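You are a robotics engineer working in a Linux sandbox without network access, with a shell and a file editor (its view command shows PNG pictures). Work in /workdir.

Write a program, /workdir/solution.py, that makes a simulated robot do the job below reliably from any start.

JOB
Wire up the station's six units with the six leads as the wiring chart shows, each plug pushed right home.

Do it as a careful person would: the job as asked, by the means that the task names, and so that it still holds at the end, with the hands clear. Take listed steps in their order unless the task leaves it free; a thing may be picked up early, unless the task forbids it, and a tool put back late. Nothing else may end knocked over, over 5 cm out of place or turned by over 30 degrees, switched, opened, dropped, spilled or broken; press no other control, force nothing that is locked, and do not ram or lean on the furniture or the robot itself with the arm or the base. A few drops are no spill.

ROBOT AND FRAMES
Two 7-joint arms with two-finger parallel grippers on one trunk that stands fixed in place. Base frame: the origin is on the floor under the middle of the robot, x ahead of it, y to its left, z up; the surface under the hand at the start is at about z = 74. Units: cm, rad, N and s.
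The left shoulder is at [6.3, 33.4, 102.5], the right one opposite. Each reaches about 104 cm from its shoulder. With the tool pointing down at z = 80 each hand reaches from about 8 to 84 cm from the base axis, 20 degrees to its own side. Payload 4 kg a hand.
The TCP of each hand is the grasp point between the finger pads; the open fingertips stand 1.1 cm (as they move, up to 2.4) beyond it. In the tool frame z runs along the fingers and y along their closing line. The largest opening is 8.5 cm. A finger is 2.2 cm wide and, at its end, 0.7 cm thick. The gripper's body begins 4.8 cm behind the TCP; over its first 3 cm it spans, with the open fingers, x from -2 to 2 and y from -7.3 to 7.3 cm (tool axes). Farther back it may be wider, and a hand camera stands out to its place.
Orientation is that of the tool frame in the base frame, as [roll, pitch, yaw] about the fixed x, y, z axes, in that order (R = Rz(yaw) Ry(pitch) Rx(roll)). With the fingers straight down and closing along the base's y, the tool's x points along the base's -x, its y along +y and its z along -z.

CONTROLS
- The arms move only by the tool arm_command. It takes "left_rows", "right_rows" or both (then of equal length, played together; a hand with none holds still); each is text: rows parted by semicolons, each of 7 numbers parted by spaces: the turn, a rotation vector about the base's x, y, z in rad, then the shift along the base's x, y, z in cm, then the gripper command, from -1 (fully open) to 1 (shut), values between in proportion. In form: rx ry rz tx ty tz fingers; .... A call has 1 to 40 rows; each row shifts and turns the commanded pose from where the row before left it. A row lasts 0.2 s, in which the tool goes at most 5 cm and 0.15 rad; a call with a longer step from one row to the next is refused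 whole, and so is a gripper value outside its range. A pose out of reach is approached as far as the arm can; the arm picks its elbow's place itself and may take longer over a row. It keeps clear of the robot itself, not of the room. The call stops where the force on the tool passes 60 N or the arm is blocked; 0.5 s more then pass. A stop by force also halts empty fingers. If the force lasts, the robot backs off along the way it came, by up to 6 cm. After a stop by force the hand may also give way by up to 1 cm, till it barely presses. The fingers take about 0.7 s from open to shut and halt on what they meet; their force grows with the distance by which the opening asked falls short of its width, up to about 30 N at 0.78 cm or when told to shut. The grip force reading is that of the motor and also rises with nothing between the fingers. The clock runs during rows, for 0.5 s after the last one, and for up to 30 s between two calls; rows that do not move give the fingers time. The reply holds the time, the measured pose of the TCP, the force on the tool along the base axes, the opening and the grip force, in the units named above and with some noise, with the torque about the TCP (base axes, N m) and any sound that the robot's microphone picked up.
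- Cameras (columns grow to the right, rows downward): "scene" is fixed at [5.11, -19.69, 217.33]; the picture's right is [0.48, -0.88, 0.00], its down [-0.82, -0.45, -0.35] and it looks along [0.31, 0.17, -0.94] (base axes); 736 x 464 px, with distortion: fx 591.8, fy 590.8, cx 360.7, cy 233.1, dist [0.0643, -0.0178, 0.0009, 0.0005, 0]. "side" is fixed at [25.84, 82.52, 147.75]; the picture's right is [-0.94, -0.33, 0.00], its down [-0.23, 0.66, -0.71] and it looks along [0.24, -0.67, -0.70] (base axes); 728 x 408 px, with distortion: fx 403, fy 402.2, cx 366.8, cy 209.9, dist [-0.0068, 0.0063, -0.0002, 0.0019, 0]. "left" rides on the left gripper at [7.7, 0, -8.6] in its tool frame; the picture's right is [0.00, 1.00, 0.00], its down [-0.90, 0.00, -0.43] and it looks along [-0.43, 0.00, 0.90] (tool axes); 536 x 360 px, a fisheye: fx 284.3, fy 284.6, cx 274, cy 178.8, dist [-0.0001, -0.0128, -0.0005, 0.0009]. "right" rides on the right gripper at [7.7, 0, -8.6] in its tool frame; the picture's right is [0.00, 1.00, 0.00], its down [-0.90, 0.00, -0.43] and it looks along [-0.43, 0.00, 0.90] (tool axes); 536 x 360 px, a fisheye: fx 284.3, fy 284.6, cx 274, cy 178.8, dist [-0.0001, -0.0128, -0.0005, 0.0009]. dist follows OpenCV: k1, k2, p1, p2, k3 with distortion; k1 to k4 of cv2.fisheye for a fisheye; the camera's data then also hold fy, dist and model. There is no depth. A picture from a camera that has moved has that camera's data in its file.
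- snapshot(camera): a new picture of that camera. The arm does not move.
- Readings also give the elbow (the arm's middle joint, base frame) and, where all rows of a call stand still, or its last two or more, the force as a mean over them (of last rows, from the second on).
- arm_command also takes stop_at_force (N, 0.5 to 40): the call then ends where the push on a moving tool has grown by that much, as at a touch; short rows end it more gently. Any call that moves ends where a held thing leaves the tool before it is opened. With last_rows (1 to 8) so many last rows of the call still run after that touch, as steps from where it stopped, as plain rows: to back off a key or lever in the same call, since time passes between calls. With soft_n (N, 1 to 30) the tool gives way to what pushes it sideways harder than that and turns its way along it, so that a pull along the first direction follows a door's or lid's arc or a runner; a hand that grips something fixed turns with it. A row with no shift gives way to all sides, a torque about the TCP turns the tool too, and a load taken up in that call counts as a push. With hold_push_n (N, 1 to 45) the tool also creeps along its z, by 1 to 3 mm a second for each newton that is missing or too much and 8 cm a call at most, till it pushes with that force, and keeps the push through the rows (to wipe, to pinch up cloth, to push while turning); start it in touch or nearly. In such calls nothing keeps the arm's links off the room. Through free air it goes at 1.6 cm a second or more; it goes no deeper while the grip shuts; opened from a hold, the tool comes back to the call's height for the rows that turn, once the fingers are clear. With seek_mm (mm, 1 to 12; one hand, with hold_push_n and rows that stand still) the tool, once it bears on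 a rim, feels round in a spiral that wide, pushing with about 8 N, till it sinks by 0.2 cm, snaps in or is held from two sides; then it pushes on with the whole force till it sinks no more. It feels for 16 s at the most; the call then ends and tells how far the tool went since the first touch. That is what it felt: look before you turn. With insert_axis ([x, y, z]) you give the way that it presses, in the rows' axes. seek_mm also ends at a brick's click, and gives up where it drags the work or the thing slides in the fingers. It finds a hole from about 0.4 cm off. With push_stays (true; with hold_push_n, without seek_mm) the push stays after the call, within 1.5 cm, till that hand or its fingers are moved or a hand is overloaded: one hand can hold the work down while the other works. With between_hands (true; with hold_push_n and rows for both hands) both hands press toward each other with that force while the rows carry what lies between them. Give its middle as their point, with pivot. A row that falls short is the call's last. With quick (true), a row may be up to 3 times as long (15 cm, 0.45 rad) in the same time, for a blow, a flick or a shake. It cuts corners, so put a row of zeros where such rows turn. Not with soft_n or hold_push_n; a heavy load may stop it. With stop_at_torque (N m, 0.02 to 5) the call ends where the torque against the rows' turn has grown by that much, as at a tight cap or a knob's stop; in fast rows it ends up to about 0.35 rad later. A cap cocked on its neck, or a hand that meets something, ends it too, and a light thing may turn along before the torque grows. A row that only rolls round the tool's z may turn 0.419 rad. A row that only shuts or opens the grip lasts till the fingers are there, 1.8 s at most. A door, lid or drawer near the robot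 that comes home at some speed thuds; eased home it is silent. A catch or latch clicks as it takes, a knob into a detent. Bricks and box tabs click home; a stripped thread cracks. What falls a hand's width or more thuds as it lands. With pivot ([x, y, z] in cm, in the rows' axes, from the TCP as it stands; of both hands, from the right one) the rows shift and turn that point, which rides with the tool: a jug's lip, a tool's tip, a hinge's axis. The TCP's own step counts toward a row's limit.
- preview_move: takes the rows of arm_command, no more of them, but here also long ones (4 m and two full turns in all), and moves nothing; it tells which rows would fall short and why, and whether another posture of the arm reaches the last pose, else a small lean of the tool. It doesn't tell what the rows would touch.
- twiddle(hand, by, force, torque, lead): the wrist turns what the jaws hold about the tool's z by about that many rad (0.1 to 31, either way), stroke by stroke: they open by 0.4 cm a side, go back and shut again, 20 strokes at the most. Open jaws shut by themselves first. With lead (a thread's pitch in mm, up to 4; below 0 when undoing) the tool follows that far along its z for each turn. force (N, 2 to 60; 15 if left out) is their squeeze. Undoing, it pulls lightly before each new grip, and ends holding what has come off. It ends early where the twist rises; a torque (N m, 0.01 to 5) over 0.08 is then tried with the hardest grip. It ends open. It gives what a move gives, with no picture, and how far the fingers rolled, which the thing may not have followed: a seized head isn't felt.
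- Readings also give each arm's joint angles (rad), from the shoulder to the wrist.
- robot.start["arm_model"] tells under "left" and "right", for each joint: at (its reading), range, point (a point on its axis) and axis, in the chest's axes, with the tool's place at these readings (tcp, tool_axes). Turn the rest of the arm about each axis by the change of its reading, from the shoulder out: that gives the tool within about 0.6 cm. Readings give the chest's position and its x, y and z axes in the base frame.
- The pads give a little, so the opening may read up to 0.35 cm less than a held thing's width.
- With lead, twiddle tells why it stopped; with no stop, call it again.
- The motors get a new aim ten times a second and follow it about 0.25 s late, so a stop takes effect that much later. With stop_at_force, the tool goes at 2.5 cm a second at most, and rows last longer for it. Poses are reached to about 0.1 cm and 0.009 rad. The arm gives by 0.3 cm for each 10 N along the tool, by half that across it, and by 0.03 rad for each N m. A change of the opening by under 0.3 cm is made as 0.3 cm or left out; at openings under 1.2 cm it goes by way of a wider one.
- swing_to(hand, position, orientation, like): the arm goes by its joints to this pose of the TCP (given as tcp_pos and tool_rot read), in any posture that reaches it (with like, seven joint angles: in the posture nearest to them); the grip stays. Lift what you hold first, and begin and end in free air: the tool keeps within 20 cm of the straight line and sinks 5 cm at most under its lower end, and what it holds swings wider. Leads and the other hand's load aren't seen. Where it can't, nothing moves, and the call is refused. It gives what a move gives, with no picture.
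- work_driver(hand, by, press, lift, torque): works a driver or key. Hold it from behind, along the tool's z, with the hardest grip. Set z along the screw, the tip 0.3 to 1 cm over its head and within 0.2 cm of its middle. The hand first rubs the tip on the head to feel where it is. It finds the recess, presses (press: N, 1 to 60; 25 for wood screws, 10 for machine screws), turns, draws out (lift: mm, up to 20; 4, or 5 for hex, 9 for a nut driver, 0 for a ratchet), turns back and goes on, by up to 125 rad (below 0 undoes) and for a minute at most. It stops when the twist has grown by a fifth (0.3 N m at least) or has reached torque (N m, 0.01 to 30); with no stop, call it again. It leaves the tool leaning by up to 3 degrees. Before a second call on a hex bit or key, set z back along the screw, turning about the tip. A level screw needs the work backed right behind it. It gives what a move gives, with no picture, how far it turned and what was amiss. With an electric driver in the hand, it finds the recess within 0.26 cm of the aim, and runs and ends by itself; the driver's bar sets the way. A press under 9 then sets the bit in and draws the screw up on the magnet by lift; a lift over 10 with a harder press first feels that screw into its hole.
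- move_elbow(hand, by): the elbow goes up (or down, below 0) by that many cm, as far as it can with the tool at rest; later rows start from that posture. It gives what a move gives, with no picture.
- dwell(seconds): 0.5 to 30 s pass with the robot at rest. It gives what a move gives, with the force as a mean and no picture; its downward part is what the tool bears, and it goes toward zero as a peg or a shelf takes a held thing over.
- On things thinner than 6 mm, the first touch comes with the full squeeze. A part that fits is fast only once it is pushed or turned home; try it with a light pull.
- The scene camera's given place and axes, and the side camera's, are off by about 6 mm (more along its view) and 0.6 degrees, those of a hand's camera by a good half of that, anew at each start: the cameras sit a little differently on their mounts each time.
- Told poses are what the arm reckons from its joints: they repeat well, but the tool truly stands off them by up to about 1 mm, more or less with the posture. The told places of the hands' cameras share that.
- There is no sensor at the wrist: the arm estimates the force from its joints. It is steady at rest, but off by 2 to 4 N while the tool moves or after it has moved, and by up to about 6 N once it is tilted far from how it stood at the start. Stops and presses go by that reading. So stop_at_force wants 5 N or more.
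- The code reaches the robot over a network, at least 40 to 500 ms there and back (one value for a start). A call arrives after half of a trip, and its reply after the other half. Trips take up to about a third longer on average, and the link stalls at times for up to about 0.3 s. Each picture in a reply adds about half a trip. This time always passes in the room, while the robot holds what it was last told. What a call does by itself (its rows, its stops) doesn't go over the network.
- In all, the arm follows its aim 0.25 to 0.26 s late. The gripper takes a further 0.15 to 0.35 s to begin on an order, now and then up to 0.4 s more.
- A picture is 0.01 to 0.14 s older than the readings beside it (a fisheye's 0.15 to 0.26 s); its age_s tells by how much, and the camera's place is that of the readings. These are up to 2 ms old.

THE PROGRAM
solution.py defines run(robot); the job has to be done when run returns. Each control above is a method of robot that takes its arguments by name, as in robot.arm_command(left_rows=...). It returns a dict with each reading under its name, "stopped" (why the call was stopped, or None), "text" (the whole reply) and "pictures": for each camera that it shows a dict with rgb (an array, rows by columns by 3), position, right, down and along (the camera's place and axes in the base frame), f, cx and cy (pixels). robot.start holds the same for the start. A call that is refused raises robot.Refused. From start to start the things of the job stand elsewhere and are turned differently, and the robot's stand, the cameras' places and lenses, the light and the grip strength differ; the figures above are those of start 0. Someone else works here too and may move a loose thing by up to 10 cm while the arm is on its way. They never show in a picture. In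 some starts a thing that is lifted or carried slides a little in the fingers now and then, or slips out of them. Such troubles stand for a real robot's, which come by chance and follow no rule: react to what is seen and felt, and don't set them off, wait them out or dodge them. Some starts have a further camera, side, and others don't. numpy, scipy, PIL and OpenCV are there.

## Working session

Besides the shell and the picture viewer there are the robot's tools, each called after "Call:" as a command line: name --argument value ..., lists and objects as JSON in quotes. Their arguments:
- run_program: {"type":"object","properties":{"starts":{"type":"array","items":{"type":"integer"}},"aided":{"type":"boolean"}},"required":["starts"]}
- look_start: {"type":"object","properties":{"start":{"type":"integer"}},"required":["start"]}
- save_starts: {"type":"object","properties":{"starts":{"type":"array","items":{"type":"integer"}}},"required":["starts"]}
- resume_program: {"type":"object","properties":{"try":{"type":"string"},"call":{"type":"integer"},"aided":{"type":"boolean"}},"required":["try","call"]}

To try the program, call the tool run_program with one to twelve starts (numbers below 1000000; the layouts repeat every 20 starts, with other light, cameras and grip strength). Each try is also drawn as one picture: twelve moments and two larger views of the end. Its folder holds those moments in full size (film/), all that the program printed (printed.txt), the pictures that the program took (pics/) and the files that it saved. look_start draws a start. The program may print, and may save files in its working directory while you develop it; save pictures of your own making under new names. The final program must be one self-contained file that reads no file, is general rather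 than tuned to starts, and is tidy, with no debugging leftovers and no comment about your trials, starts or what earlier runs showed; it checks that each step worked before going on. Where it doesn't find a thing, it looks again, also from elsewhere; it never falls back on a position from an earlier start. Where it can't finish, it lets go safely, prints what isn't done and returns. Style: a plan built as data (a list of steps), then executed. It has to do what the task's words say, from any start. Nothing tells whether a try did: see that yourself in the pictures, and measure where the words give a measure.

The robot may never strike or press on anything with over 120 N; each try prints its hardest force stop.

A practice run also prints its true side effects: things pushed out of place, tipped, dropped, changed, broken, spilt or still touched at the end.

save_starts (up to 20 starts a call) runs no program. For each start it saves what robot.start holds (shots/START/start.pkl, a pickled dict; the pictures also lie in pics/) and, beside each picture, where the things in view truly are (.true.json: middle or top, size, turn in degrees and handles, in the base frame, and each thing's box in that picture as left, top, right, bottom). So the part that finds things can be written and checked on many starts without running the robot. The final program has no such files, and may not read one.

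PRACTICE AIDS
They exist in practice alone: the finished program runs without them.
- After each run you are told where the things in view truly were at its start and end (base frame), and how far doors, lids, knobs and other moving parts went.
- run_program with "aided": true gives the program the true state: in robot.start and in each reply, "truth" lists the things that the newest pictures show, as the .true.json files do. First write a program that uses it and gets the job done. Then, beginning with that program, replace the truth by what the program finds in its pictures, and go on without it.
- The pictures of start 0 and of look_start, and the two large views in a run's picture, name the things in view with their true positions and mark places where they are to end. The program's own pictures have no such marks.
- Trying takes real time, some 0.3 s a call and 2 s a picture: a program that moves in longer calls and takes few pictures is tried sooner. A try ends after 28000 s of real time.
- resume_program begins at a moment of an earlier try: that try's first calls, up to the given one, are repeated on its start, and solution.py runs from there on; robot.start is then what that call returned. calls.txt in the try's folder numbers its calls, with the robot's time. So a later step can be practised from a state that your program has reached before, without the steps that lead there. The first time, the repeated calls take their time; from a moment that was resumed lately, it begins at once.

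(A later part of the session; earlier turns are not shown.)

```bash
cd /workdir && cat src/f_grasps.py; sed -n 1,24p src/c_station.py; sed -n 55,78p src/c_station.py
```

```text
# ---------------------------------------------------------------- planning grasps

@functools.lru_cache(maxsize=None)
def hand_points(opening):
    """Points on the hand's surface, in the tool's frame."""
    points = []
    for low, high in hand_boxes(opening):
        steps = [np.linspace(a, b, math.ceil((b - a) / 1.1) + 1) for a, b in zip(low, high)]
        box = np.stack(np.meshgrid(*steps), -1).reshape(-1, 3)
        points.append(box[((box == low) | (box == high)).any(1)])
    return np.concatenate(points)


def gap_to_boxes(points, boxes):
    """The least distance from the points to the boxes, or to the room under them."""
    points = points[points[:, 2] < boxes[:, 1, 2].max() + 1.0, None]
    beyond = np.maximum((boxes[:, 0] - points) * (1, 1, 0), points - boxes[:, 1])
    return np.linalg.norm(np.maximum(beyond, 0), axis=-1).min(initial=99.0)


def raised(pose, height):
    return pose[0] + height * Z, pose[1]


class Grasp(namedtuple("Grasp", "hand pose opening plug cost")):
    """A hand's pose at a plug, with the plug as it lies once the fingers have shut on it."""

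    def carrying(self, place, axes):
        """The hand's pose that brings the plug to this place and these axes."""
        rotation = axes @ self.plug.axes.T
        return place + rotation @ (self.pose[0] - self.plug.place), rotation @ self.pose[1]


def body_grasps(plug, table_z):
    """All ways to take a plug by its body from above, the best first."""
    kind, grasps = plug.kind, []
    for tilt, lean, height, back, slack in itertools.product(
            (0.1, 0.0, 0.2, 0.3), (0.0, 0.1, -0.1, 0.2, -0.2, 0.3, -0.3), (0.1, 0.45), (0.5, 0.9, 0.2), (1.4, 0.8)):
        rise = 0.0 if kind.round else kind.width / 2 * math.sin(abs(lean))
        held = plug._replace(place=plug.place + rise * Z, roll=plug.roll + lean)
        axes, opening = tool_axes(plug.yaw, tilt + plug.pitch, held.roll), kind.width + slack
        middle = plug.place - back * plug.axes[:, 0]
        tips = np.concatenate([tip_corners(opening), tip_corners(kind.width)])
        above = max((table_z + height - middle[2] - (tips @ axes[2]).min()) / -axes[2, 2],
                    fingertip(kind.width) - kind.height / 2)
        bite = fingertip(kind.width) - above - rise
        if bite > (0.12 if kind.round else 0.5 - kind.height / 2):
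            cost = (2 * abs(tilt - 0.1) + (3 if kind.round else 5) * abs(lean) + abs(back - 0.5) + 0.5 * (1.4 - slack)
                    + (4.0 if kind.round else 2.0) * max(0.35 - bite, 0.0))
            grasps.append(Grasp(None, (middle - above * axes[:, 2], axes), opening, held, cost))
    return sorted(grasps, key=lambda grasp: grasp.cost)


def sleeve_grasp(plug, lean, table_z):
    """A leaning grasp just behind a plug's body, by which it can be rolled."""
    axes, opening = tool_axes(plug.yaw, 0.0, lean), 1.6
    middle = plug.place - (plug.kind.length / 2 + 1.35) * ahead(plug.yaw)
    above = (table_z + 0.05 - middle[2] - (tip_corners(opening) @ axes[2]).min()) / -axes[2, 2]
    return Grasp(None, (middle - above * axes[:, 2], axes), opening, plug, 0.0)


def cord_grasps(plug, spots, table_z):
    """All ways to take a lead at the spots (place, direction, thickness), so as to move the plug."""
    grasps = []
    for (place, direction, thickness), way, skew, tilt in itertools.product(
            spots, (0, math.pi), (0.0, 0.4, -0.4, 0.8, -0.8), (0.0, 0.35)):
        yaw = wrap(direction + way + skew)
        axes, opening = tool_axes(yaw, tilt), (thickness + 1.1) / math.cos(skew) + 2.2 * abs(math.tan(skew))
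        tcp = place - (fingertip(opening) * axes[:, 2] + (0.7 if tilt else 0.0) * axes[:, 0])
        tcp[2] = table_z - 0.08 - (tip_corners(opening) @ axes[2]).min()
        distance = np.linalg.norm((place - plug.place)[:2])
        cost = (0.25 * abs(distance - 2.8) + 1.5 * abs(skew) + 2 * tilt + 0.2 * abs(yaw)
                + (0.5 if math.cos(yaw - plug.yaw) < 0 else 0.0))
        if abs(yaw) < 2.4:
            grasps.append(Grasp(None, (tcp, axes), opening, plug, cost))
    return grasps


class Clutter:
    """A map of the table round one lead: how far each spot is from this lead, from others, and from thick things.

    With two close pictures of the same place (stereo), a spot counts as taken only if both have the same lead at
    some height above it.
    """

    STEP = 0.15

    def __init__(self, pictures, station, plug, stereo):
        self.station, self.plug, reach = station, plug, 20 if stereo else 36
        self.corner = np.array([-34.0, station.to_own(plug.place)[1] - reach, 0.0])
        self.spots = grid(station.to_base(self.corner), station.axes[:, 0], station.axes[:, 1],
                          np.arange(0, 46, self.STEP), np.arange(0, 2 * reach, self.STEP))
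        self.own, foreign = np.zeros((2, *self.spots.shape[:2]), bool)
        for height in (4.0, 3.5, 3.0, 2.5, 2.0, 1.5, 1.15, 0.85, 0.55, 0.25) if stereo else (0.3,):
            labels = np.array([layers.labels_at(self.spots + height * Z) for layers in pictures])
            lead = labels.max(0)
            taken, unseen = lead > BARE, lead == HIDDEN
            if stereo:
                taken &= ((labels == lead) | (labels == HIDDEN) & (height < 1.0)).all(0)
            self.own |= taken & (lead == COLOURS.index(plug.colour))
            foreign |= taken & (lead != COLOURS.index(plug.colour))
        along, across, _ = np.moveaxis((self.spots - plug.place) @ turn(Z, plug.yaw), -1, 0)
        half = plug.kind.length / 2
        self.on_plug = (abs(across) < plug.kind.width / 2 + 0.4) & (along > -half - 0.3) & (along < half + 1.6)
        rest = foreign | self.own & ~self.on_plug
        thick = ndimage.binary_opening(rest, iterations=3)
        masks = {"foreign": foreign | unseen, "other": rest | unseen, "thick": thick | unseen,
                 "any": foreign | self.own | unseen}
        self.distance = {name: ndimage.distance_transform_edt(~np.pad(mask[1:-1, 1:-1], 1, constant_values=True))
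                         * self.STEP for name, mask in masks.items()}

    def room(self, sort, points):
        """How far each point is from the nearest thing of that sort."""
        cells = ((self.station.to_own(points) - self.corner)[..., :2] / self.STEP).round().astype(int)
        cells = np.clip(cells, 0, np.array(self.own.shape) - 1)
        return self.distance[sort][cells[..., 0], cells[..., 1]]

    def cord_spots(self, reach):
        """Places on the lead near the plug, each with the lead's direction and thickness there."""
        cells, spots = self.spots[self.own & ~self.on_plug], []
        distances = np.linalg.norm((cells - self.plug.place)[:, :2], axis=1)
        left = cells[np.argsort(distances)][:np.sum(distances < reach)]
        while len(left):
            middle = cells[np.linalg.norm(cells - left[0], axis=1) < 0.7].mean(0)
            near = cells[np.linalg.norm(cells - middle, axis=1) < 1.2]
            left = left[np.linalg.norm(left - left[0], axis=1) > 0.8]
            if len(near) > 20:
                spreads, axes = np.linalg.eigh(np.cov(near[:, :2].T))
                if spreads[1] > 3 * spreads[0] and spreads[1] > 0.25:
                    spots.append((middle, math.atan2(axes[1, 1], axes[0, 1]), math.sqrt(12 * spreads[0])))
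        return spots


def finger_zones(grasp):
    """Points under the open fingertips, and points between them."""
    place, axes = grasp.pose
    tip, along, half = place + fingertip(grasp.opening) * axes[:, 2], np.linspace(-1.1, 1.1, 12), grasp.opening / 2
    under = half + np.linspace(0, 0.75, 5)
    return (grid(tip, axes[:, 0], axes[:, 1], along, np.concatenate([under, -under])),
            grid(tip, axes[:, 0], axes[:, 1], along, np.linspace(-half, half, 21)))


def body_is_free(grasp, clutter):
    """Whether the fingers can shut on the plug's body and catch nothing else."""
    under, between = finger_zones(grasp)
    plug, kind = grasp.plug, grasp.plug.kind
    top = np.linspace(-0.4, 0.4, 17)[:, None] * kind.length * plug.axes[:, 0] + plug.place
    if clutter.room("foreign", top).min() == 0:
        return False
    if under[..., 2].min() > clutter.station.origin[2] + CORD:
        return min(clutter.room("thick", under).min(), clutter.room("thick", between).min()) > 0.1
    return clutter.room("other", under).min() > 0.2 and clutter.room("foreign", between).min() > 0


def crowding(grasp, clutter):
    """What it costs that a grasp on a cord comes down on something, or catches another lead too."""
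    under, between = finger_zones(grasp)
    return (8 * max(0.45 - clutter.room("any", under).min(), 0) + 4 * (clutter.room("thick", under).min() == 0)
            + 5 * (clutter.room("foreign", between).min() == 0))
# ---------------------------------------------------------------- the station

class Station:
    """The row of units: its frame, and where each socket was measured."""

    def __init__(self, x, y, yaw, z=TABLE_Z):
        self.origin, self.yaw, self.axes = np.array([x, y, z], float), yaw, turn(Z, yaw)
        self.sockets = {name: self.to_base([0.0, UNITS[name[0]].y + y, SOCKET_HEIGHT])
                        for name, (_, y) in SOCKETS.items()}

    def to_base(self, points):
        return self.origin + np.asarray(points, float) @ self.axes.T

    def to_own(self, points):
        return (np.asarray(points, float) - self.origin) @ self.axes

    def under_loop(self, colour, points, margin=0.0):
        """Which points lie where this lead hangs once both plugs are in. A margin below 0 leaves out the tip."""
        right, left = sorted(self.to_own(self.sockets[name])[1] for name in CHART[colour])
        depth = 4.0 + math.sqrt(max(CORD_LENGTH ** 2 - (left - right) ** 2, 0)) / 2
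        x, y, _ = np.moveaxis(self.to_own(points), -1, 0)
        return (x > -depth - margin) & (abs(y - (left + right) / 2) < (left - right) / 2 + 3.0 + max(margin, 0))


def find_mouth(view, station, name, reach):
    """Looks for a socket's dark mouth in its pale frame. Returns its pixel, or None."""
    kind, place, step = SOCKETS[name][0], station.sockets[name], 0.05
    if not view.shows(place, 15):
        return None
    across, up = np.arange(-18, 19) * step, np.arange(-16, 17) * step
    y, z = np.meshgrid(across, up, indexing="ij")
    if kind.round:
        outside = np.hypot(y, z) - kind.mouth[0] / 2
    else:
        outside = np.maximum(abs(y) - kind.mouth[0] / 2, abs(z) - kind.mouth[1] / 2)
    pattern = np.clip(0.5 + outside / 0.2, 0, 1).astype(np.float32)
    extra = round(reach / step)
    points = grid(place, station.axes[:, 1], Z, np.arange(-18 - extra, 19 + extra) * step,
                  np.arange(-16 - extra, 17 + extra) * step)
    patch = view.sample(view.image[..., 1:].mean(-1), points)
    match = cv2.matchTemplate(patch, pattern, cv2.TM_CCOEFF_NORMED)
    i, j = np.unravel_index(match.argmax(), match.shape)
    if match[i, j] < 0.8 or not (0 < i < 2 * extra and 0 < j < 2 * extra):
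        return None
    di, dj = [(a - c) / (2 * (a - 2 * b + c) - 1e-9) for a, b, c in (match[i - 1:i + 2, j], match[i, j - 1:j + 2])]
    return view.pixel(place + step * ((i + di - extra) * station.axes[:, 1] + (j + dj - extra) * Z))
```

Call:
run_program --starts '[300,301,302,303,304,305,306,307,308,309]'

```text
start 300: the program ran to its end; ended at 984 s after 543 calls; force stops 0; side effects: none; picture: runs/059_start300/film.png
truly, at the start (base frame, cm): yellow lead middle [51.6, 29.4, 74.5]; yellow plug middle [55.3, 45.3, 74.7], turned -8.0 degrees; yellow plug middle [50.6, 13.1, 74.7], turned 172.0 degrees; white lead middle [48.4, 14.3, 74.3]; white plug middle [47.9, 30.5, 74.8], turned 6.0 degrees; white plug middle [51.9, -1.7, 74.7], turned -173.0 degrees; red lead middle [44.7, 35.8, 74.2]; red plug middle [38.6, 50.4, 74.6], turned 23.0 degrees; red plug middle [51.2, 21.1, 74.6], turned -157.0 degrees; green lead middle [46.8, -26.3, 74.2]; green plug middle [44.0, -10.6, 74.5], turned 10.0 degrees; green plug middle [49.5, -42.0, 74.5], turned -170.0 degrees; orange lead middle [40.0, -19.8, 74.2]; orange plug middle [38.4, -4.0, 74.6], turned 6.0 degrees; orange plug middle [41.6, -35.7, 74.6], turned -174.0 degrees; black lead middle [39.3, -17.7, 74.3]
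truly, at the end (base frame, cm): yellow lead middle [46.8, 32.2, 76.8]; yellow plug middle [55.5, 36.5, 78.0], turned -90.0 degrees; yellow plug middle [55.5, 26.5, 78.0], turned -90.0 degrees; white lead middle [47.2, 14.8, 76.1]; white plug middle [55.5, 18.5, 78.1], turned -90.0 degrees; white plug middle [55.5, 9.3, 78.0], turned -90.0 degrees; red lead middle [47.3, -1.5, 75.9]; red plug middle [55.3, 5.0, 78.0], turned -90.0 degrees; red plug middle [55.3, -8.7, 78.0], turned -90.0 degrees; green lead middle [48.8, -10.8, 76.7]; green plug middle [55.2, 0.7, 77.9], turned -89.0 degrees; green plug middle [55.3, -22.5, 78.0], turned -90.0 degrees; orange lead middle [47.2, -21.2, 76.6]; orange plug middle [55.3, -13.3, 78.0], turned -90.0 degrees; orange plug middle [55.3, -26.5, 78.0], turned -90.0 degrees; black lead middle [46.7, -34.4, 76.7]
All twelve plugs are in.

start 301: the program ran to its end; ended at 777 s after 427 calls; force stops 0; side effects: none; picture: runs/059_start301/film.png
truly, at the start (base frame, cm): yellow lead middle [65.2, 19.3, 74.3]; yellow plug middle [67.7, 35.3, 74.7], turned -6.0 degrees; yellow plug middle [64.5, 2.9, 74.7], turned 174.0 degrees; white lead middle [47.2, 6.2, 74.3]; white plug middle [47.7, 22.4, 74.7], turned -4.0 degrees; white plug middle [45.7, -10.0, 74.7], turned 176.0 degrees; red lead middle [43.9, 16.8, 74.2]; red plug middle [43.0, 32.6, 74.6], turned 4.0 degrees; red plug middle [45.2, 0.8, 74.6], turned -176.0 degrees; green lead middle [59.9, -29.9, 74.2]; green plug middle [61.6, -14.1, 74.5], turned -7.0 degrees; green plug middle [58.0, -45.8, 74.5], turned 173.0 degrees; orange lead middle [45.8, -20.3, 74.2]; orange plug middle [40.9, -5.3, 74.6], turned 18.0 degrees; orange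 plug middle [50.7, -35.4, 74.6], turned -164.0 degrees; black lead middle [45.0, -34.1, 74.4]
truly, at the end (base frame, cm): yellow lead middle [56.9, 23.0, 76.6]; yellow plug middle [65.5, 26.5, 78.0], turned -90.0 degrees; yellow plug middle [65.5, 16.5, 78.0], turned -91.0 degrees; white lead middle [56.9, 5.0, 76.8]; white plug middle [65.5, 8.5, 78.1], turned -90.0 degrees; white plug middle [65.5, -0.7, 78.0], turned -90.0 degrees; red lead middle [57.0, -11.5, 76.9]; red plug middle [65.3, -5.0, 78.1], turned -89.0 degrees; red plug middle [65.3, -18.7, 78.0], turned -90.0 degrees; green lead middle [58.7, -20.8, 77.1]; green plug middle [65.2, -9.3, 78.0], turned -90.0 degrees; green plug middle [65.3, -32.5, 78.0], turned -90.0 degrees; orange lead middle [57.1, -31.2, 76.9]; orange plug middle [65.3, -23.3, 78.1], turned -90.0 degrees; orange plug middle [65.3, -36.5, 78.0], turned -90.0 degrees; black lead middle [56.7, -46.9, 76.7]
All twelve plugs are in.

start 302: the program ran to its end; ended at 766 s after 432 calls; force stops 0; side effects: none; picture: runs/059_start302/film.png
truly, at the start (base frame, cm): yellow lead middle [45.4, 15.8, 74.4]; yellow plug middle [45.2, 31.5, 74.8], turned -5.0 degrees; yellow plug middle [46.4, 0.0, 74.7], turned -177.0 degrees; white lead middle [42.0, 23.8, 74.4]; white plug middle [41.1, 39.8, 74.7], turned 5.0 degrees; white plug middle [43.6, 7.7, 74.7], turned -173.0 degrees; red lead middle [33.7, 18.4, 74.2]; red plug middle [35.0, 34.2, 74.6], turned -4.0 degrees; red plug middle [32.8, 2.4, 74.6], turned 176.0 degrees; green lead middle [47.9, -19.1, 74.2]; green plug middle [51.7, -3.7, 74.5], turned -14.0 degrees; green plug middle [44.0, -34.6, 74.5], turned 166.0 degrees; orange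 lead middle [37.1, -17.8, 74.2]; orange plug middle [39.6, -2.0, 74.6], turned -9.0 degrees; orange plug middle [34.6, -33.6, 74.6], turned 171.0 degrees; black lead middle [39.4, -30.0, 74.3]
truly, at the end (base frame, cm): yellow lead middle [47.0, 31.1, 76.1]; yellow plug middle [55.6, 36.5, 78.0], turned -90.0 degrees; yellow plug middle [55.5, 26.5, 78.0], turned -90.0 degrees; white lead middle [47.0, 14.6, 76.6]; white plug middle [55.5, 18.5, 78.0], turned -90.0 degrees; white plug middle [55.6, 9.3, 78.0], turned -90.0 degrees; red lead middle [47.0, -1.4, 76.6]; red plug middle [55.3, 5.0, 78.0], turned -90.0 degrees; red plug middle [55.3, -8.7, 78.0], turned -90.0 degrees; green lead middle [48.8, -10.9, 76.8]; green plug middle [55.2, 0.7, 78.0], turned -90.0 degrees; green plug middle [55.2, -22.5, 78.0], turned -90.0 degrees; orange lead middle [48.1, -22.5, 76.3]; orange plug middle [55.3, -13.3, 78.0], turned -90.0 degrees; orange plug middle [55.3, -26.5, 78.0], turned -90.0 degrees; black lead middle [47.0, -34.6, 76.7]
All twelve plugs are in.

start 303: the program ran to its end; ended at 828 s after 421 calls; force stops 0; side effects: none; picture: runs/059_start303/film.png
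truly, at the start (base frame, cm): yellow lead middle [64.6, 22.4, 74.3]; yellow plug middle [68.7, 38.1, 74.7], turned -15.0 degrees; yellow plug middle [60.5, 6.7, 74.7], turned 165.0 degrees; white lead middle [49.8, 16.6, 74.3]; white plug middle [53.7, 32.4, 74.7], turned -13.0 degrees; white plug middle [46.2, 0.7, 74.7], turned 167.0 degrees; red lead middle [47.8, 27.0, 74.2]; red plug middle [50.4, 42.7, 74.6], turned -9.0 degrees; red plug middle [45.6, 11.1, 74.6], turned 171.0 degrees; green lead middle [62.2, -22.1, 74.2]; green plug middle [59.8, -6.4, 74.5], turned 9.0 degrees; green plug middle [64.6, -37.9, 74.5], turned -171.0 degrees; orange lead middle [66.2, -33.6, 74.5]; orange plug middle [68.7, -17.6, 74.6], turned -5.0 degrees; orange plug middle [65.6, -49.4, 74.6], turned 175.0 degrees; black lead middle [48.9, -23.0, 74.2]
truly, at the end (base frame, cm): yellow lead middle [61.9, 32.9, 76.7]; yellow plug middle [70.5, 36.5, 78.0], turned -90.0 degrees; yellow plug middle [70.5, 26.5, 78.0], turned -90.0 degrees; white lead middle [62.0, 14.6, 76.8]; white plug middle [70.5, 18.5, 78.0], turned -90.0 degrees; white plug middle [70.5, 9.3, 78.0], turned -90.0 degrees; red lead middle [62.0, -1.4, 76.7]; red plug middle [70.3, 5.0, 78.0], turned -90.0 degrees; red plug middle [70.3, -8.7, 78.0], turned -90.0 degrees; green lead middle [63.8, -10.8, 76.9]; green plug middle [70.2, 0.7, 78.0], turned -90.0 degrees; green plug middle [70.3, -22.5, 78.0], turned -90.0 degrees; orange lead middle [62.1, -21.2, 76.7]; orange plug middle [70.3, -13.3, 78.0], turned -90.0 degrees; orange plug middle [70.3, -26.5, 78.0], turned -90.0 degrees; black lead middle [61.7, -37.0, 76.6]
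All twelve plugs are in.

start 304: the program ran to its end; ended at 713 s after 444 calls; force stops 0; side effects: none; picture: runs/059_start304/film.png
truly, at the start (base frame, cm): yellow lead middle [48.6, 4.1, 74.3]; yellow plug middle [49.6, 20.4, 74.7], turned -4.0 degrees; yellow plug middle [47.5, -12.1, 74.7], turned 176.0 degrees; white lead middle [38.3, 2.8, 74.3]; white plug middle [35.7, 18.6, 74.7], turned 9.0 degrees; white plug middle [40.3, -13.2, 74.7], turned -176.0 degrees; red lead middle [37.0, -4.6, 74.5]; red plug middle [34.1, 10.8, 74.6], turned -164.0 degrees; red plug middle [37.1, -20.6, 74.6], turned -1.0 degrees; green lead middle [47.5, -34.8, 74.2]; green plug middle [46.2, -18.9, 74.5], turned 4.0 degrees; green plug middle [48.6, -50.7, 74.5], turned -176.0 degrees; orange lead middle [36.3, -26.8, 74.7]; orange plug middle [33.0, -11.4, 74.6], turned 19.0 degrees; orange plug middle [38.1, -42.8, 74.6], turned -174.0 degrees; black lead middle [44.6, -47.4, 74.2]
truly, at the end (base frame, cm): yellow lead middle [46.9, 17.8, 76.7]; yellow plug middle [55.5, 21.5, 78.0], turned -90.0 degrees; yellow plug middle [55.5, 11.5, 78.0], turned -90.0 degrees; white lead middle [47.0, -0.4, 76.8]; white plug middle [55.5, 3.5, 78.0], turned -90.0 degrees; white plug middle [55.5, -5.7, 78.0], turned -90.0 degrees; red lead middle [46.6, -17.1, 77.4]; red plug middle [55.3, -10.0, 78.0], turned 91.0 degrees; red plug middle [55.3, -23.7, 78.0], turned 90.0 degrees; green lead middle [48.7, -25.8, 77.2]; green plug middle [55.2, -14.3, 78.0], turned -89.0 degrees; green plug middle [55.3, -37.5, 78.1], turned -90.0 degrees; orange lead middle [47.0, -36.1, 76.9]; orange plug middle [55.3, -28.3, 78.0], turned -90.0 degrees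; orange plug middle [55.3, -41.5, 78.0], turned -90.0 degrees; black lead middle [46.7, -52.0, 76.7]
All twelve plugs are in.

start 305: the program ran to its end; ended at 803 s after 476 calls; force stops 0; side effects: none; picture: runs/059_start305/film.png
truly, at the start (base frame, cm): yellow lead middle [44.3, 1.4, 74.3]; yellow plug middle [48.0, 17.2, 74.7], turned -13.0 degrees; yellow plug middle [40.5, -14.4, 74.7], turned 167.0 degrees; white lead middle [34.8, 13.8, 74.3]; white plug middle [32.3, 29.9, 74.7], turned 10.0 degrees; white plug middle [37.7, -2.2, 74.7], turned -170.0 degrees; red lead middle [40.2, 21.0, 74.2]; red plug middle [39.7, 36.8, 74.6], turned 2.0 degrees; red plug middle [41.1, 4.9, 74.6], turned -178.0 degrees; green lead middle [51.6, -32.5, 74.2]; green plug middle [53.7, -16.8, 74.5], turned -8.0 degrees; green plug middle [49.4, -48.4, 74.5], turned 172.0 degrees; orange lead middle [44.2, -32.8, 74.2]; orange plug middle [49.4, -17.7, 74.6], turned -19.0 degrees; orange plug middle [39.1, -47.9, 74.6], turned 161.0 degrees; black lead middle [30.9, -31.2, 74.2]
truly, at the end (base frame, cm): yellow lead middle [46.9, 22.8, 76.6]; yellow plug middle [55.5, 26.5, 78.0], turned -90.0 degrees; yellow plug middle [55.5, 16.5, 78.0], turned -90.0 degrees; white lead middle [47.0, 4.6, 76.4]; white plug middle [55.5, 8.5, 77.9], turned -91.0 degrees; white plug middle [55.5, -0.7, 78.0], turned -90.0 degrees; red lead middle [47.0, -11.4, 76.6]; red plug middle [55.3, -5.0, 78.0], turned -90.0 degrees; red plug middle [55.3, -18.7, 78.0], turned -90.0 degrees; green lead middle [48.8, -20.9, 77.0]; green plug middle [55.2, -9.3, 78.0], turned -90.0 degrees; green plug middle [55.2, -32.5, 78.0], turned -90.0 degrees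; orange lead middle [47.1, -31.2, 76.7]; orange plug middle [55.3, -23.3, 78.0], turned -90.0 degrees; orange plug middle [55.3, -36.5, 78.0], turned -90.0 degrees; black lead middle [46.7, -46.9, 76.6]
Setback with the yellow lead: the fingers hold something else than the plug's body.
All twelve plugs are in.

start 306: the program ran to its end; ended at 780 s after 421 calls; force stops 0; side effects: none; picture: runs/059_start306/film.png
truly, at the start (base frame, cm): yellow lead middle [47.1, 3.5, 74.3]; yellow plug middle [45.5, 19.7, 74.7], turned 5.0 degrees; yellow plug middle [48.6, -12.6, 74.7], turned -175.0 degrees; white lead middle [33.0, 2.2, 74.3]; white plug middle [35.0, 18.4, 74.7], turned -8.0 degrees; white plug middle [30.3, -13.8, 74.7], turned 172.0 degrees; red lead middle [30.2, 12.9, 74.2]; red plug middle [30.4, 28.8, 74.6], turned 0.0 degrees; red plug middle [30.4, -3.2, 74.6], turned -180.0 degrees; green lead middle [44.5, -48.1, 74.2]; green plug middle [41.8, -32.5, 74.5], turned 10.0 degrees; green plug middle [47.1, -63.9, 74.5], turned -170.0 degrees; orange lead middle [38.0, -36.8, 74.2]; orange plug middle [45.4, -22.5, 74.6], turned -22.0 degrees; orange plug middle [33.4, -52.1, 74.6], turned 158.0 degrees; black lead middle [29.2, -42.8, 74.2]
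truly, at the end (base frame, cm): yellow lead middle [41.9, 12.7, 76.6]; yellow plug middle [50.5, 16.5, 78.0], turned -90.0 degrees; yellow plug middle [50.5, 6.5, 78.0], turned -90.0 degrees; white lead middle [42.0, -5.1, 76.8]; white plug middle [50.5, -1.5, 78.0], turned -90.0 degrees; white plug middle [50.5, -10.7, 78.0], turned -90.0 degrees; red lead middle [42.0, -21.5, 76.7]; red plug middle [50.3, -15.0, 78.0], turned -90.0 degrees; red plug middle [50.3, -28.7, 78.0], turned -90.0 degrees; green lead middle [43.8, -30.8, 77.0]; green plug middle [50.2, -19.3, 78.0], turned -90.0 degrees; green plug middle [50.2, -42.5, 78.0], turned -90.0 degrees; orange lead middle [42.0, -40.7, 76.8]; orange plug middle [50.3, -33.3, 78.0], turned -90.0 degrees; orange plug middle [50.3, -46.5, 78.0], turned -90.0 degrees; black lead middle [41.7, -57.0, 76.6]
All twelve plugs are in.

start 307: the program ran to its end; ended at 909 s after 558 calls; force stops 0; side effects: none; picture: runs/059_start307/film.png
truly, at the start (base frame, cm): yellow lead middle [50.5, 32.3, 74.4]; yellow plug middle [57.5, 46.7, 74.7], turned -20.0 degrees; yellow plug middle [46.6, 16.1, 74.7], turned 160.0 degrees; white lead middle [33.5, 21.6, 74.3]; white plug middle [36.5, 36.8, 74.7], turned 10.0 degrees; white plug middle [24.9, 8.5, 74.7], turned 146.0 degrees; red lead middle [33.9, 11.0, 74.4]; red plug middle [28.8, 26.0, 74.6], turned 17.0 degrees; red plug middle [39.5, -4.1, 74.6], turned -163.0 degrees; green lead middle [43.3, -18.9, 74.2]; green plug middle [47.2, -3.5, 74.5], turned -14.0 degrees; green plug middle [39.2, -34.4, 74.5], turned 165.0 degrees; orange lead middle [43.8, -31.2, 74.2]; orange plug middle [47.7, -15.7, 74.6], turned -14.0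 degrees; orange plug middle [39.9, -46.7, 74.6], turned 166.0 degrees; black lead middle [27.9, -17.7, 74.2]
truly, at the end (base frame, cm): yellow lead middle [42.1, 33.5, 76.3]; yellow plug middle [50.5, 36.5, 78.1], turned -90.0 degrees; yellow plug middle [50.5, 26.5, 78.0], turned -90.0 degrees; white lead middle [42.3, 13.0, 76.5]; white plug middle [50.5, 18.5, 78.0], turned -90.0 degrees; white plug middle [50.5, 9.3, 78.0], turned -89.0 degrees; red lead middle [41.6, -2.1, 77.3]; red plug middle [50.3, 5.0, 78.0], turned 90.0 degrees; red plug middle [50.3, -8.7, 78.0], turned 89.0 degrees; green lead middle [43.8, -10.8, 77.0]; green plug middle [50.2, 0.7, 78.0], turned -90.0 degrees; green plug middle [50.3, -22.4, 78.0], turned -90.0 degrees; orange lead middle [42.2, -21.3, 76.8]; orange plug middle [50.3, -13.3, 78.0], turned -90.0 degrees; orange plug middle [50.3, -26.5, 78.0], turned -90.0 degrees; black lead middle [41.7, -36.9, 76.6]
All twelve plugs are in.

start 308: the program ran to its end; ended at 888 s after 455 calls; force stops 0; side effects: none; picture: runs/059_start308/film.png
truly, at the start (base frame, cm): yellow lead middle [53.9, 26.7, 74.3]; yellow plug middle [50.5, 42.7, 74.7], turned 12.0 degrees; yellow plug middle [57.4, 10.9, 74.7], turned -168.0 degrees; white lead middle [41.7, 19.0, 74.3]; white plug middle [41.4, 35.2, 74.7], turned 2.0 degrees; white plug middle [42.3, 2.7, 74.7], turned -178.0 degrees; red lead middle [40.2, 30.6, 74.6]; red plug middle [45.7, 45.3, 74.6], turned -17.0 degrees; red plug middle [36.2, 14.8, 74.6], turned 163.0 degrees; green lead middle [55.5, -12.3, 74.2]; green plug middle [55.9, 3.6, 74.5], turned -2.0 degrees; green plug middle [54.9, -28.3, 74.5], turned 178.0 degrees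; orange lead middle [44.7, -24.5, 74.2]; orange plug middle [44.1, -8.5, 74.6], turned 2.0 degrees; orange plug middle [45.4, -40.5, 74.6], turned -178.0 degrees; black lead middle [39.1, -17.0, 74.2]
truly, at the end (base frame, cm): yellow lead middle [51.9, 32.8, 76.5]; yellow plug middle [60.5, 36.5, 78.0], turned -90.0 degrees; yellow plug middle [60.6, 26.5, 78.0], turned -90.0 degrees; white lead middle [52.0, 14.9, 76.6]; white plug middle [60.5, 18.5, 78.0], turned -90.0 degrees; white plug middle [60.5, 9.3, 78.0], turned -90.0 degrees; red lead middle [52.0, -1.2, 76.5]; red plug middle [60.3, 5.0, 78.0], turned -90.0 degrees; red plug middle [60.2, -8.7, 77.9], turned -90.0 degrees; green lead middle [53.8, -10.9, 76.7]; green plug middle [60.2, 0.7, 78.1], turned -89.0 degrees; green plug middle [60.2, -22.5, 77.9], turned -91.0 degrees; orange lead middle [52.1, -21.2, 76.4]; orange plug middle [60.2, -13.3, 77.9], turned -90.0 degrees; orange plug middle [60.3, -26.5, 78.0], turned -90.0 degrees; black lead middle [51.7, -37.0, 76.6]
Setback with the white lead: the fingers came down on something.
Setback with the green lead: the lead slipped out of the fingers.
Setback with the orange lead: the lead slipped out of the fingers.
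All twelve plugs are in.

start 309: the program ran to its end; ended at 698 s after 395 calls; force stops 0; side effects: none; picture: runs/059_start309/film.png
truly, at the start (base frame, cm): yellow lead middle [59.3, 7.6, 74.3]; yellow plug middle [60.4, 23.9, 74.7], turned -4.0 degrees; yellow plug middle [58.2, -8.6, 74.7], turned 176.0 degrees; white lead middle [48.9, 9.9, 74.3]; white plug middle [45.9, 25.8, 74.7], turned 11.0 degrees; white plug middle [52.3, -6.0, 74.7], turned -169.0 degrees; red lead middle [45.2, -2.6, 74.2]; red plug middle [45.2, 13.3, 74.6], turned 1.0 degrees; red plug middle [45.7, -18.7, 74.6], turned -179.0 degrees; green lead middle [59.6, -41.3, 74.2]; green plug middle [57.0, -25.6, 74.5], turned 9.0 degrees; green plug middle [62.1, -57.1, 74.5], turned -171.0 degrees; orange lead middle [50.9, -37.3, 74.2]; orange plug middle [49.1, -21.4, 74.6], turned 7.0 degrees; orange plug middle [52.8, -53.1, 74.6], turned -173.0 degrees; black lead middle [48.5, -45.0, 74.2]
truly, at the end (base frame, cm): yellow lead middle [56.9, 17.8, 76.6]; yellow plug middle [65.5, 21.5, 78.0], turned -90.0 degrees; yellow plug middle [65.5, 11.5, 78.0], turned -90.0 degrees; white lead middle [57.0, -0.3, 76.7]; white plug middle [65.5, 3.5, 78.0], turned -90.0 degrees; white plug middle [65.5, -5.7, 78.0], turned -90.0 degrees; red lead middle [57.0, -16.4, 76.7]; red plug middle [65.3, -10.0, 78.0], turned -90.0 degrees; red plug middle [65.3, -23.7, 78.0], turned -90.0 degrees; green lead middle [58.8, -25.8, 77.0]; green plug middle [65.2, -14.3, 78.0], turned -89.0 degrees; green plug middle [65.3, -37.5, 78.0], turned -90.0 degrees; orange lead middle [57.1, -36.2, 76.6]; orange plug middle [65.3, -28.3, 78.0], turned -90.0 degrees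; orange plug middle [65.3, -41.5, 77.9], turned -89.0 degrees; black lead middle [56.8, -52.1, 76.5]
All twelve plugs are in.
```

```bash
cd /workdir; cat endv.py; python3 endv.py 059 -2 -1
```

```text
"""endv.py PREFIX idx... -> v.png: the program's last check pictures (index from the end) of each try"""
import cv2,glob,sys,numpy as np
idx=[int(a) for a in sys.argv[2:]] or [-2,-1]
tiles=[]
for d in sorted(glob.glob('runs/%s*'%sys.argv[1])):
    fs=sorted(glob.glob(d+'/pics/*.png'),key=lambda f:int(f.split('/')[-1].split('_')[0]))
    for i in idx:
        im=cv2.imread(fs[i])[::-1,::-1]
        h,w=im.shape[:2]
        c=im[215:335,w//2-80:w//2+80].copy()
        c=cv2.resize(c,None,fx=2,fy=2,interpolation=cv2.INTER_CUBIC)
        cv2.putText(c,d.split('start')[1]+' %d'%i,(3,c.shape[0]-6),0,0.5,(0,255,255),1)
        tiles.append(c)
while len(tiles)%4: tiles.append(np.zeros_like(tiles[0]))
cv2.imwrite('v.png',np.vstack([np.hstack(tiles[i:i+4]) for i in range(0,len(tiles),4)]))
```

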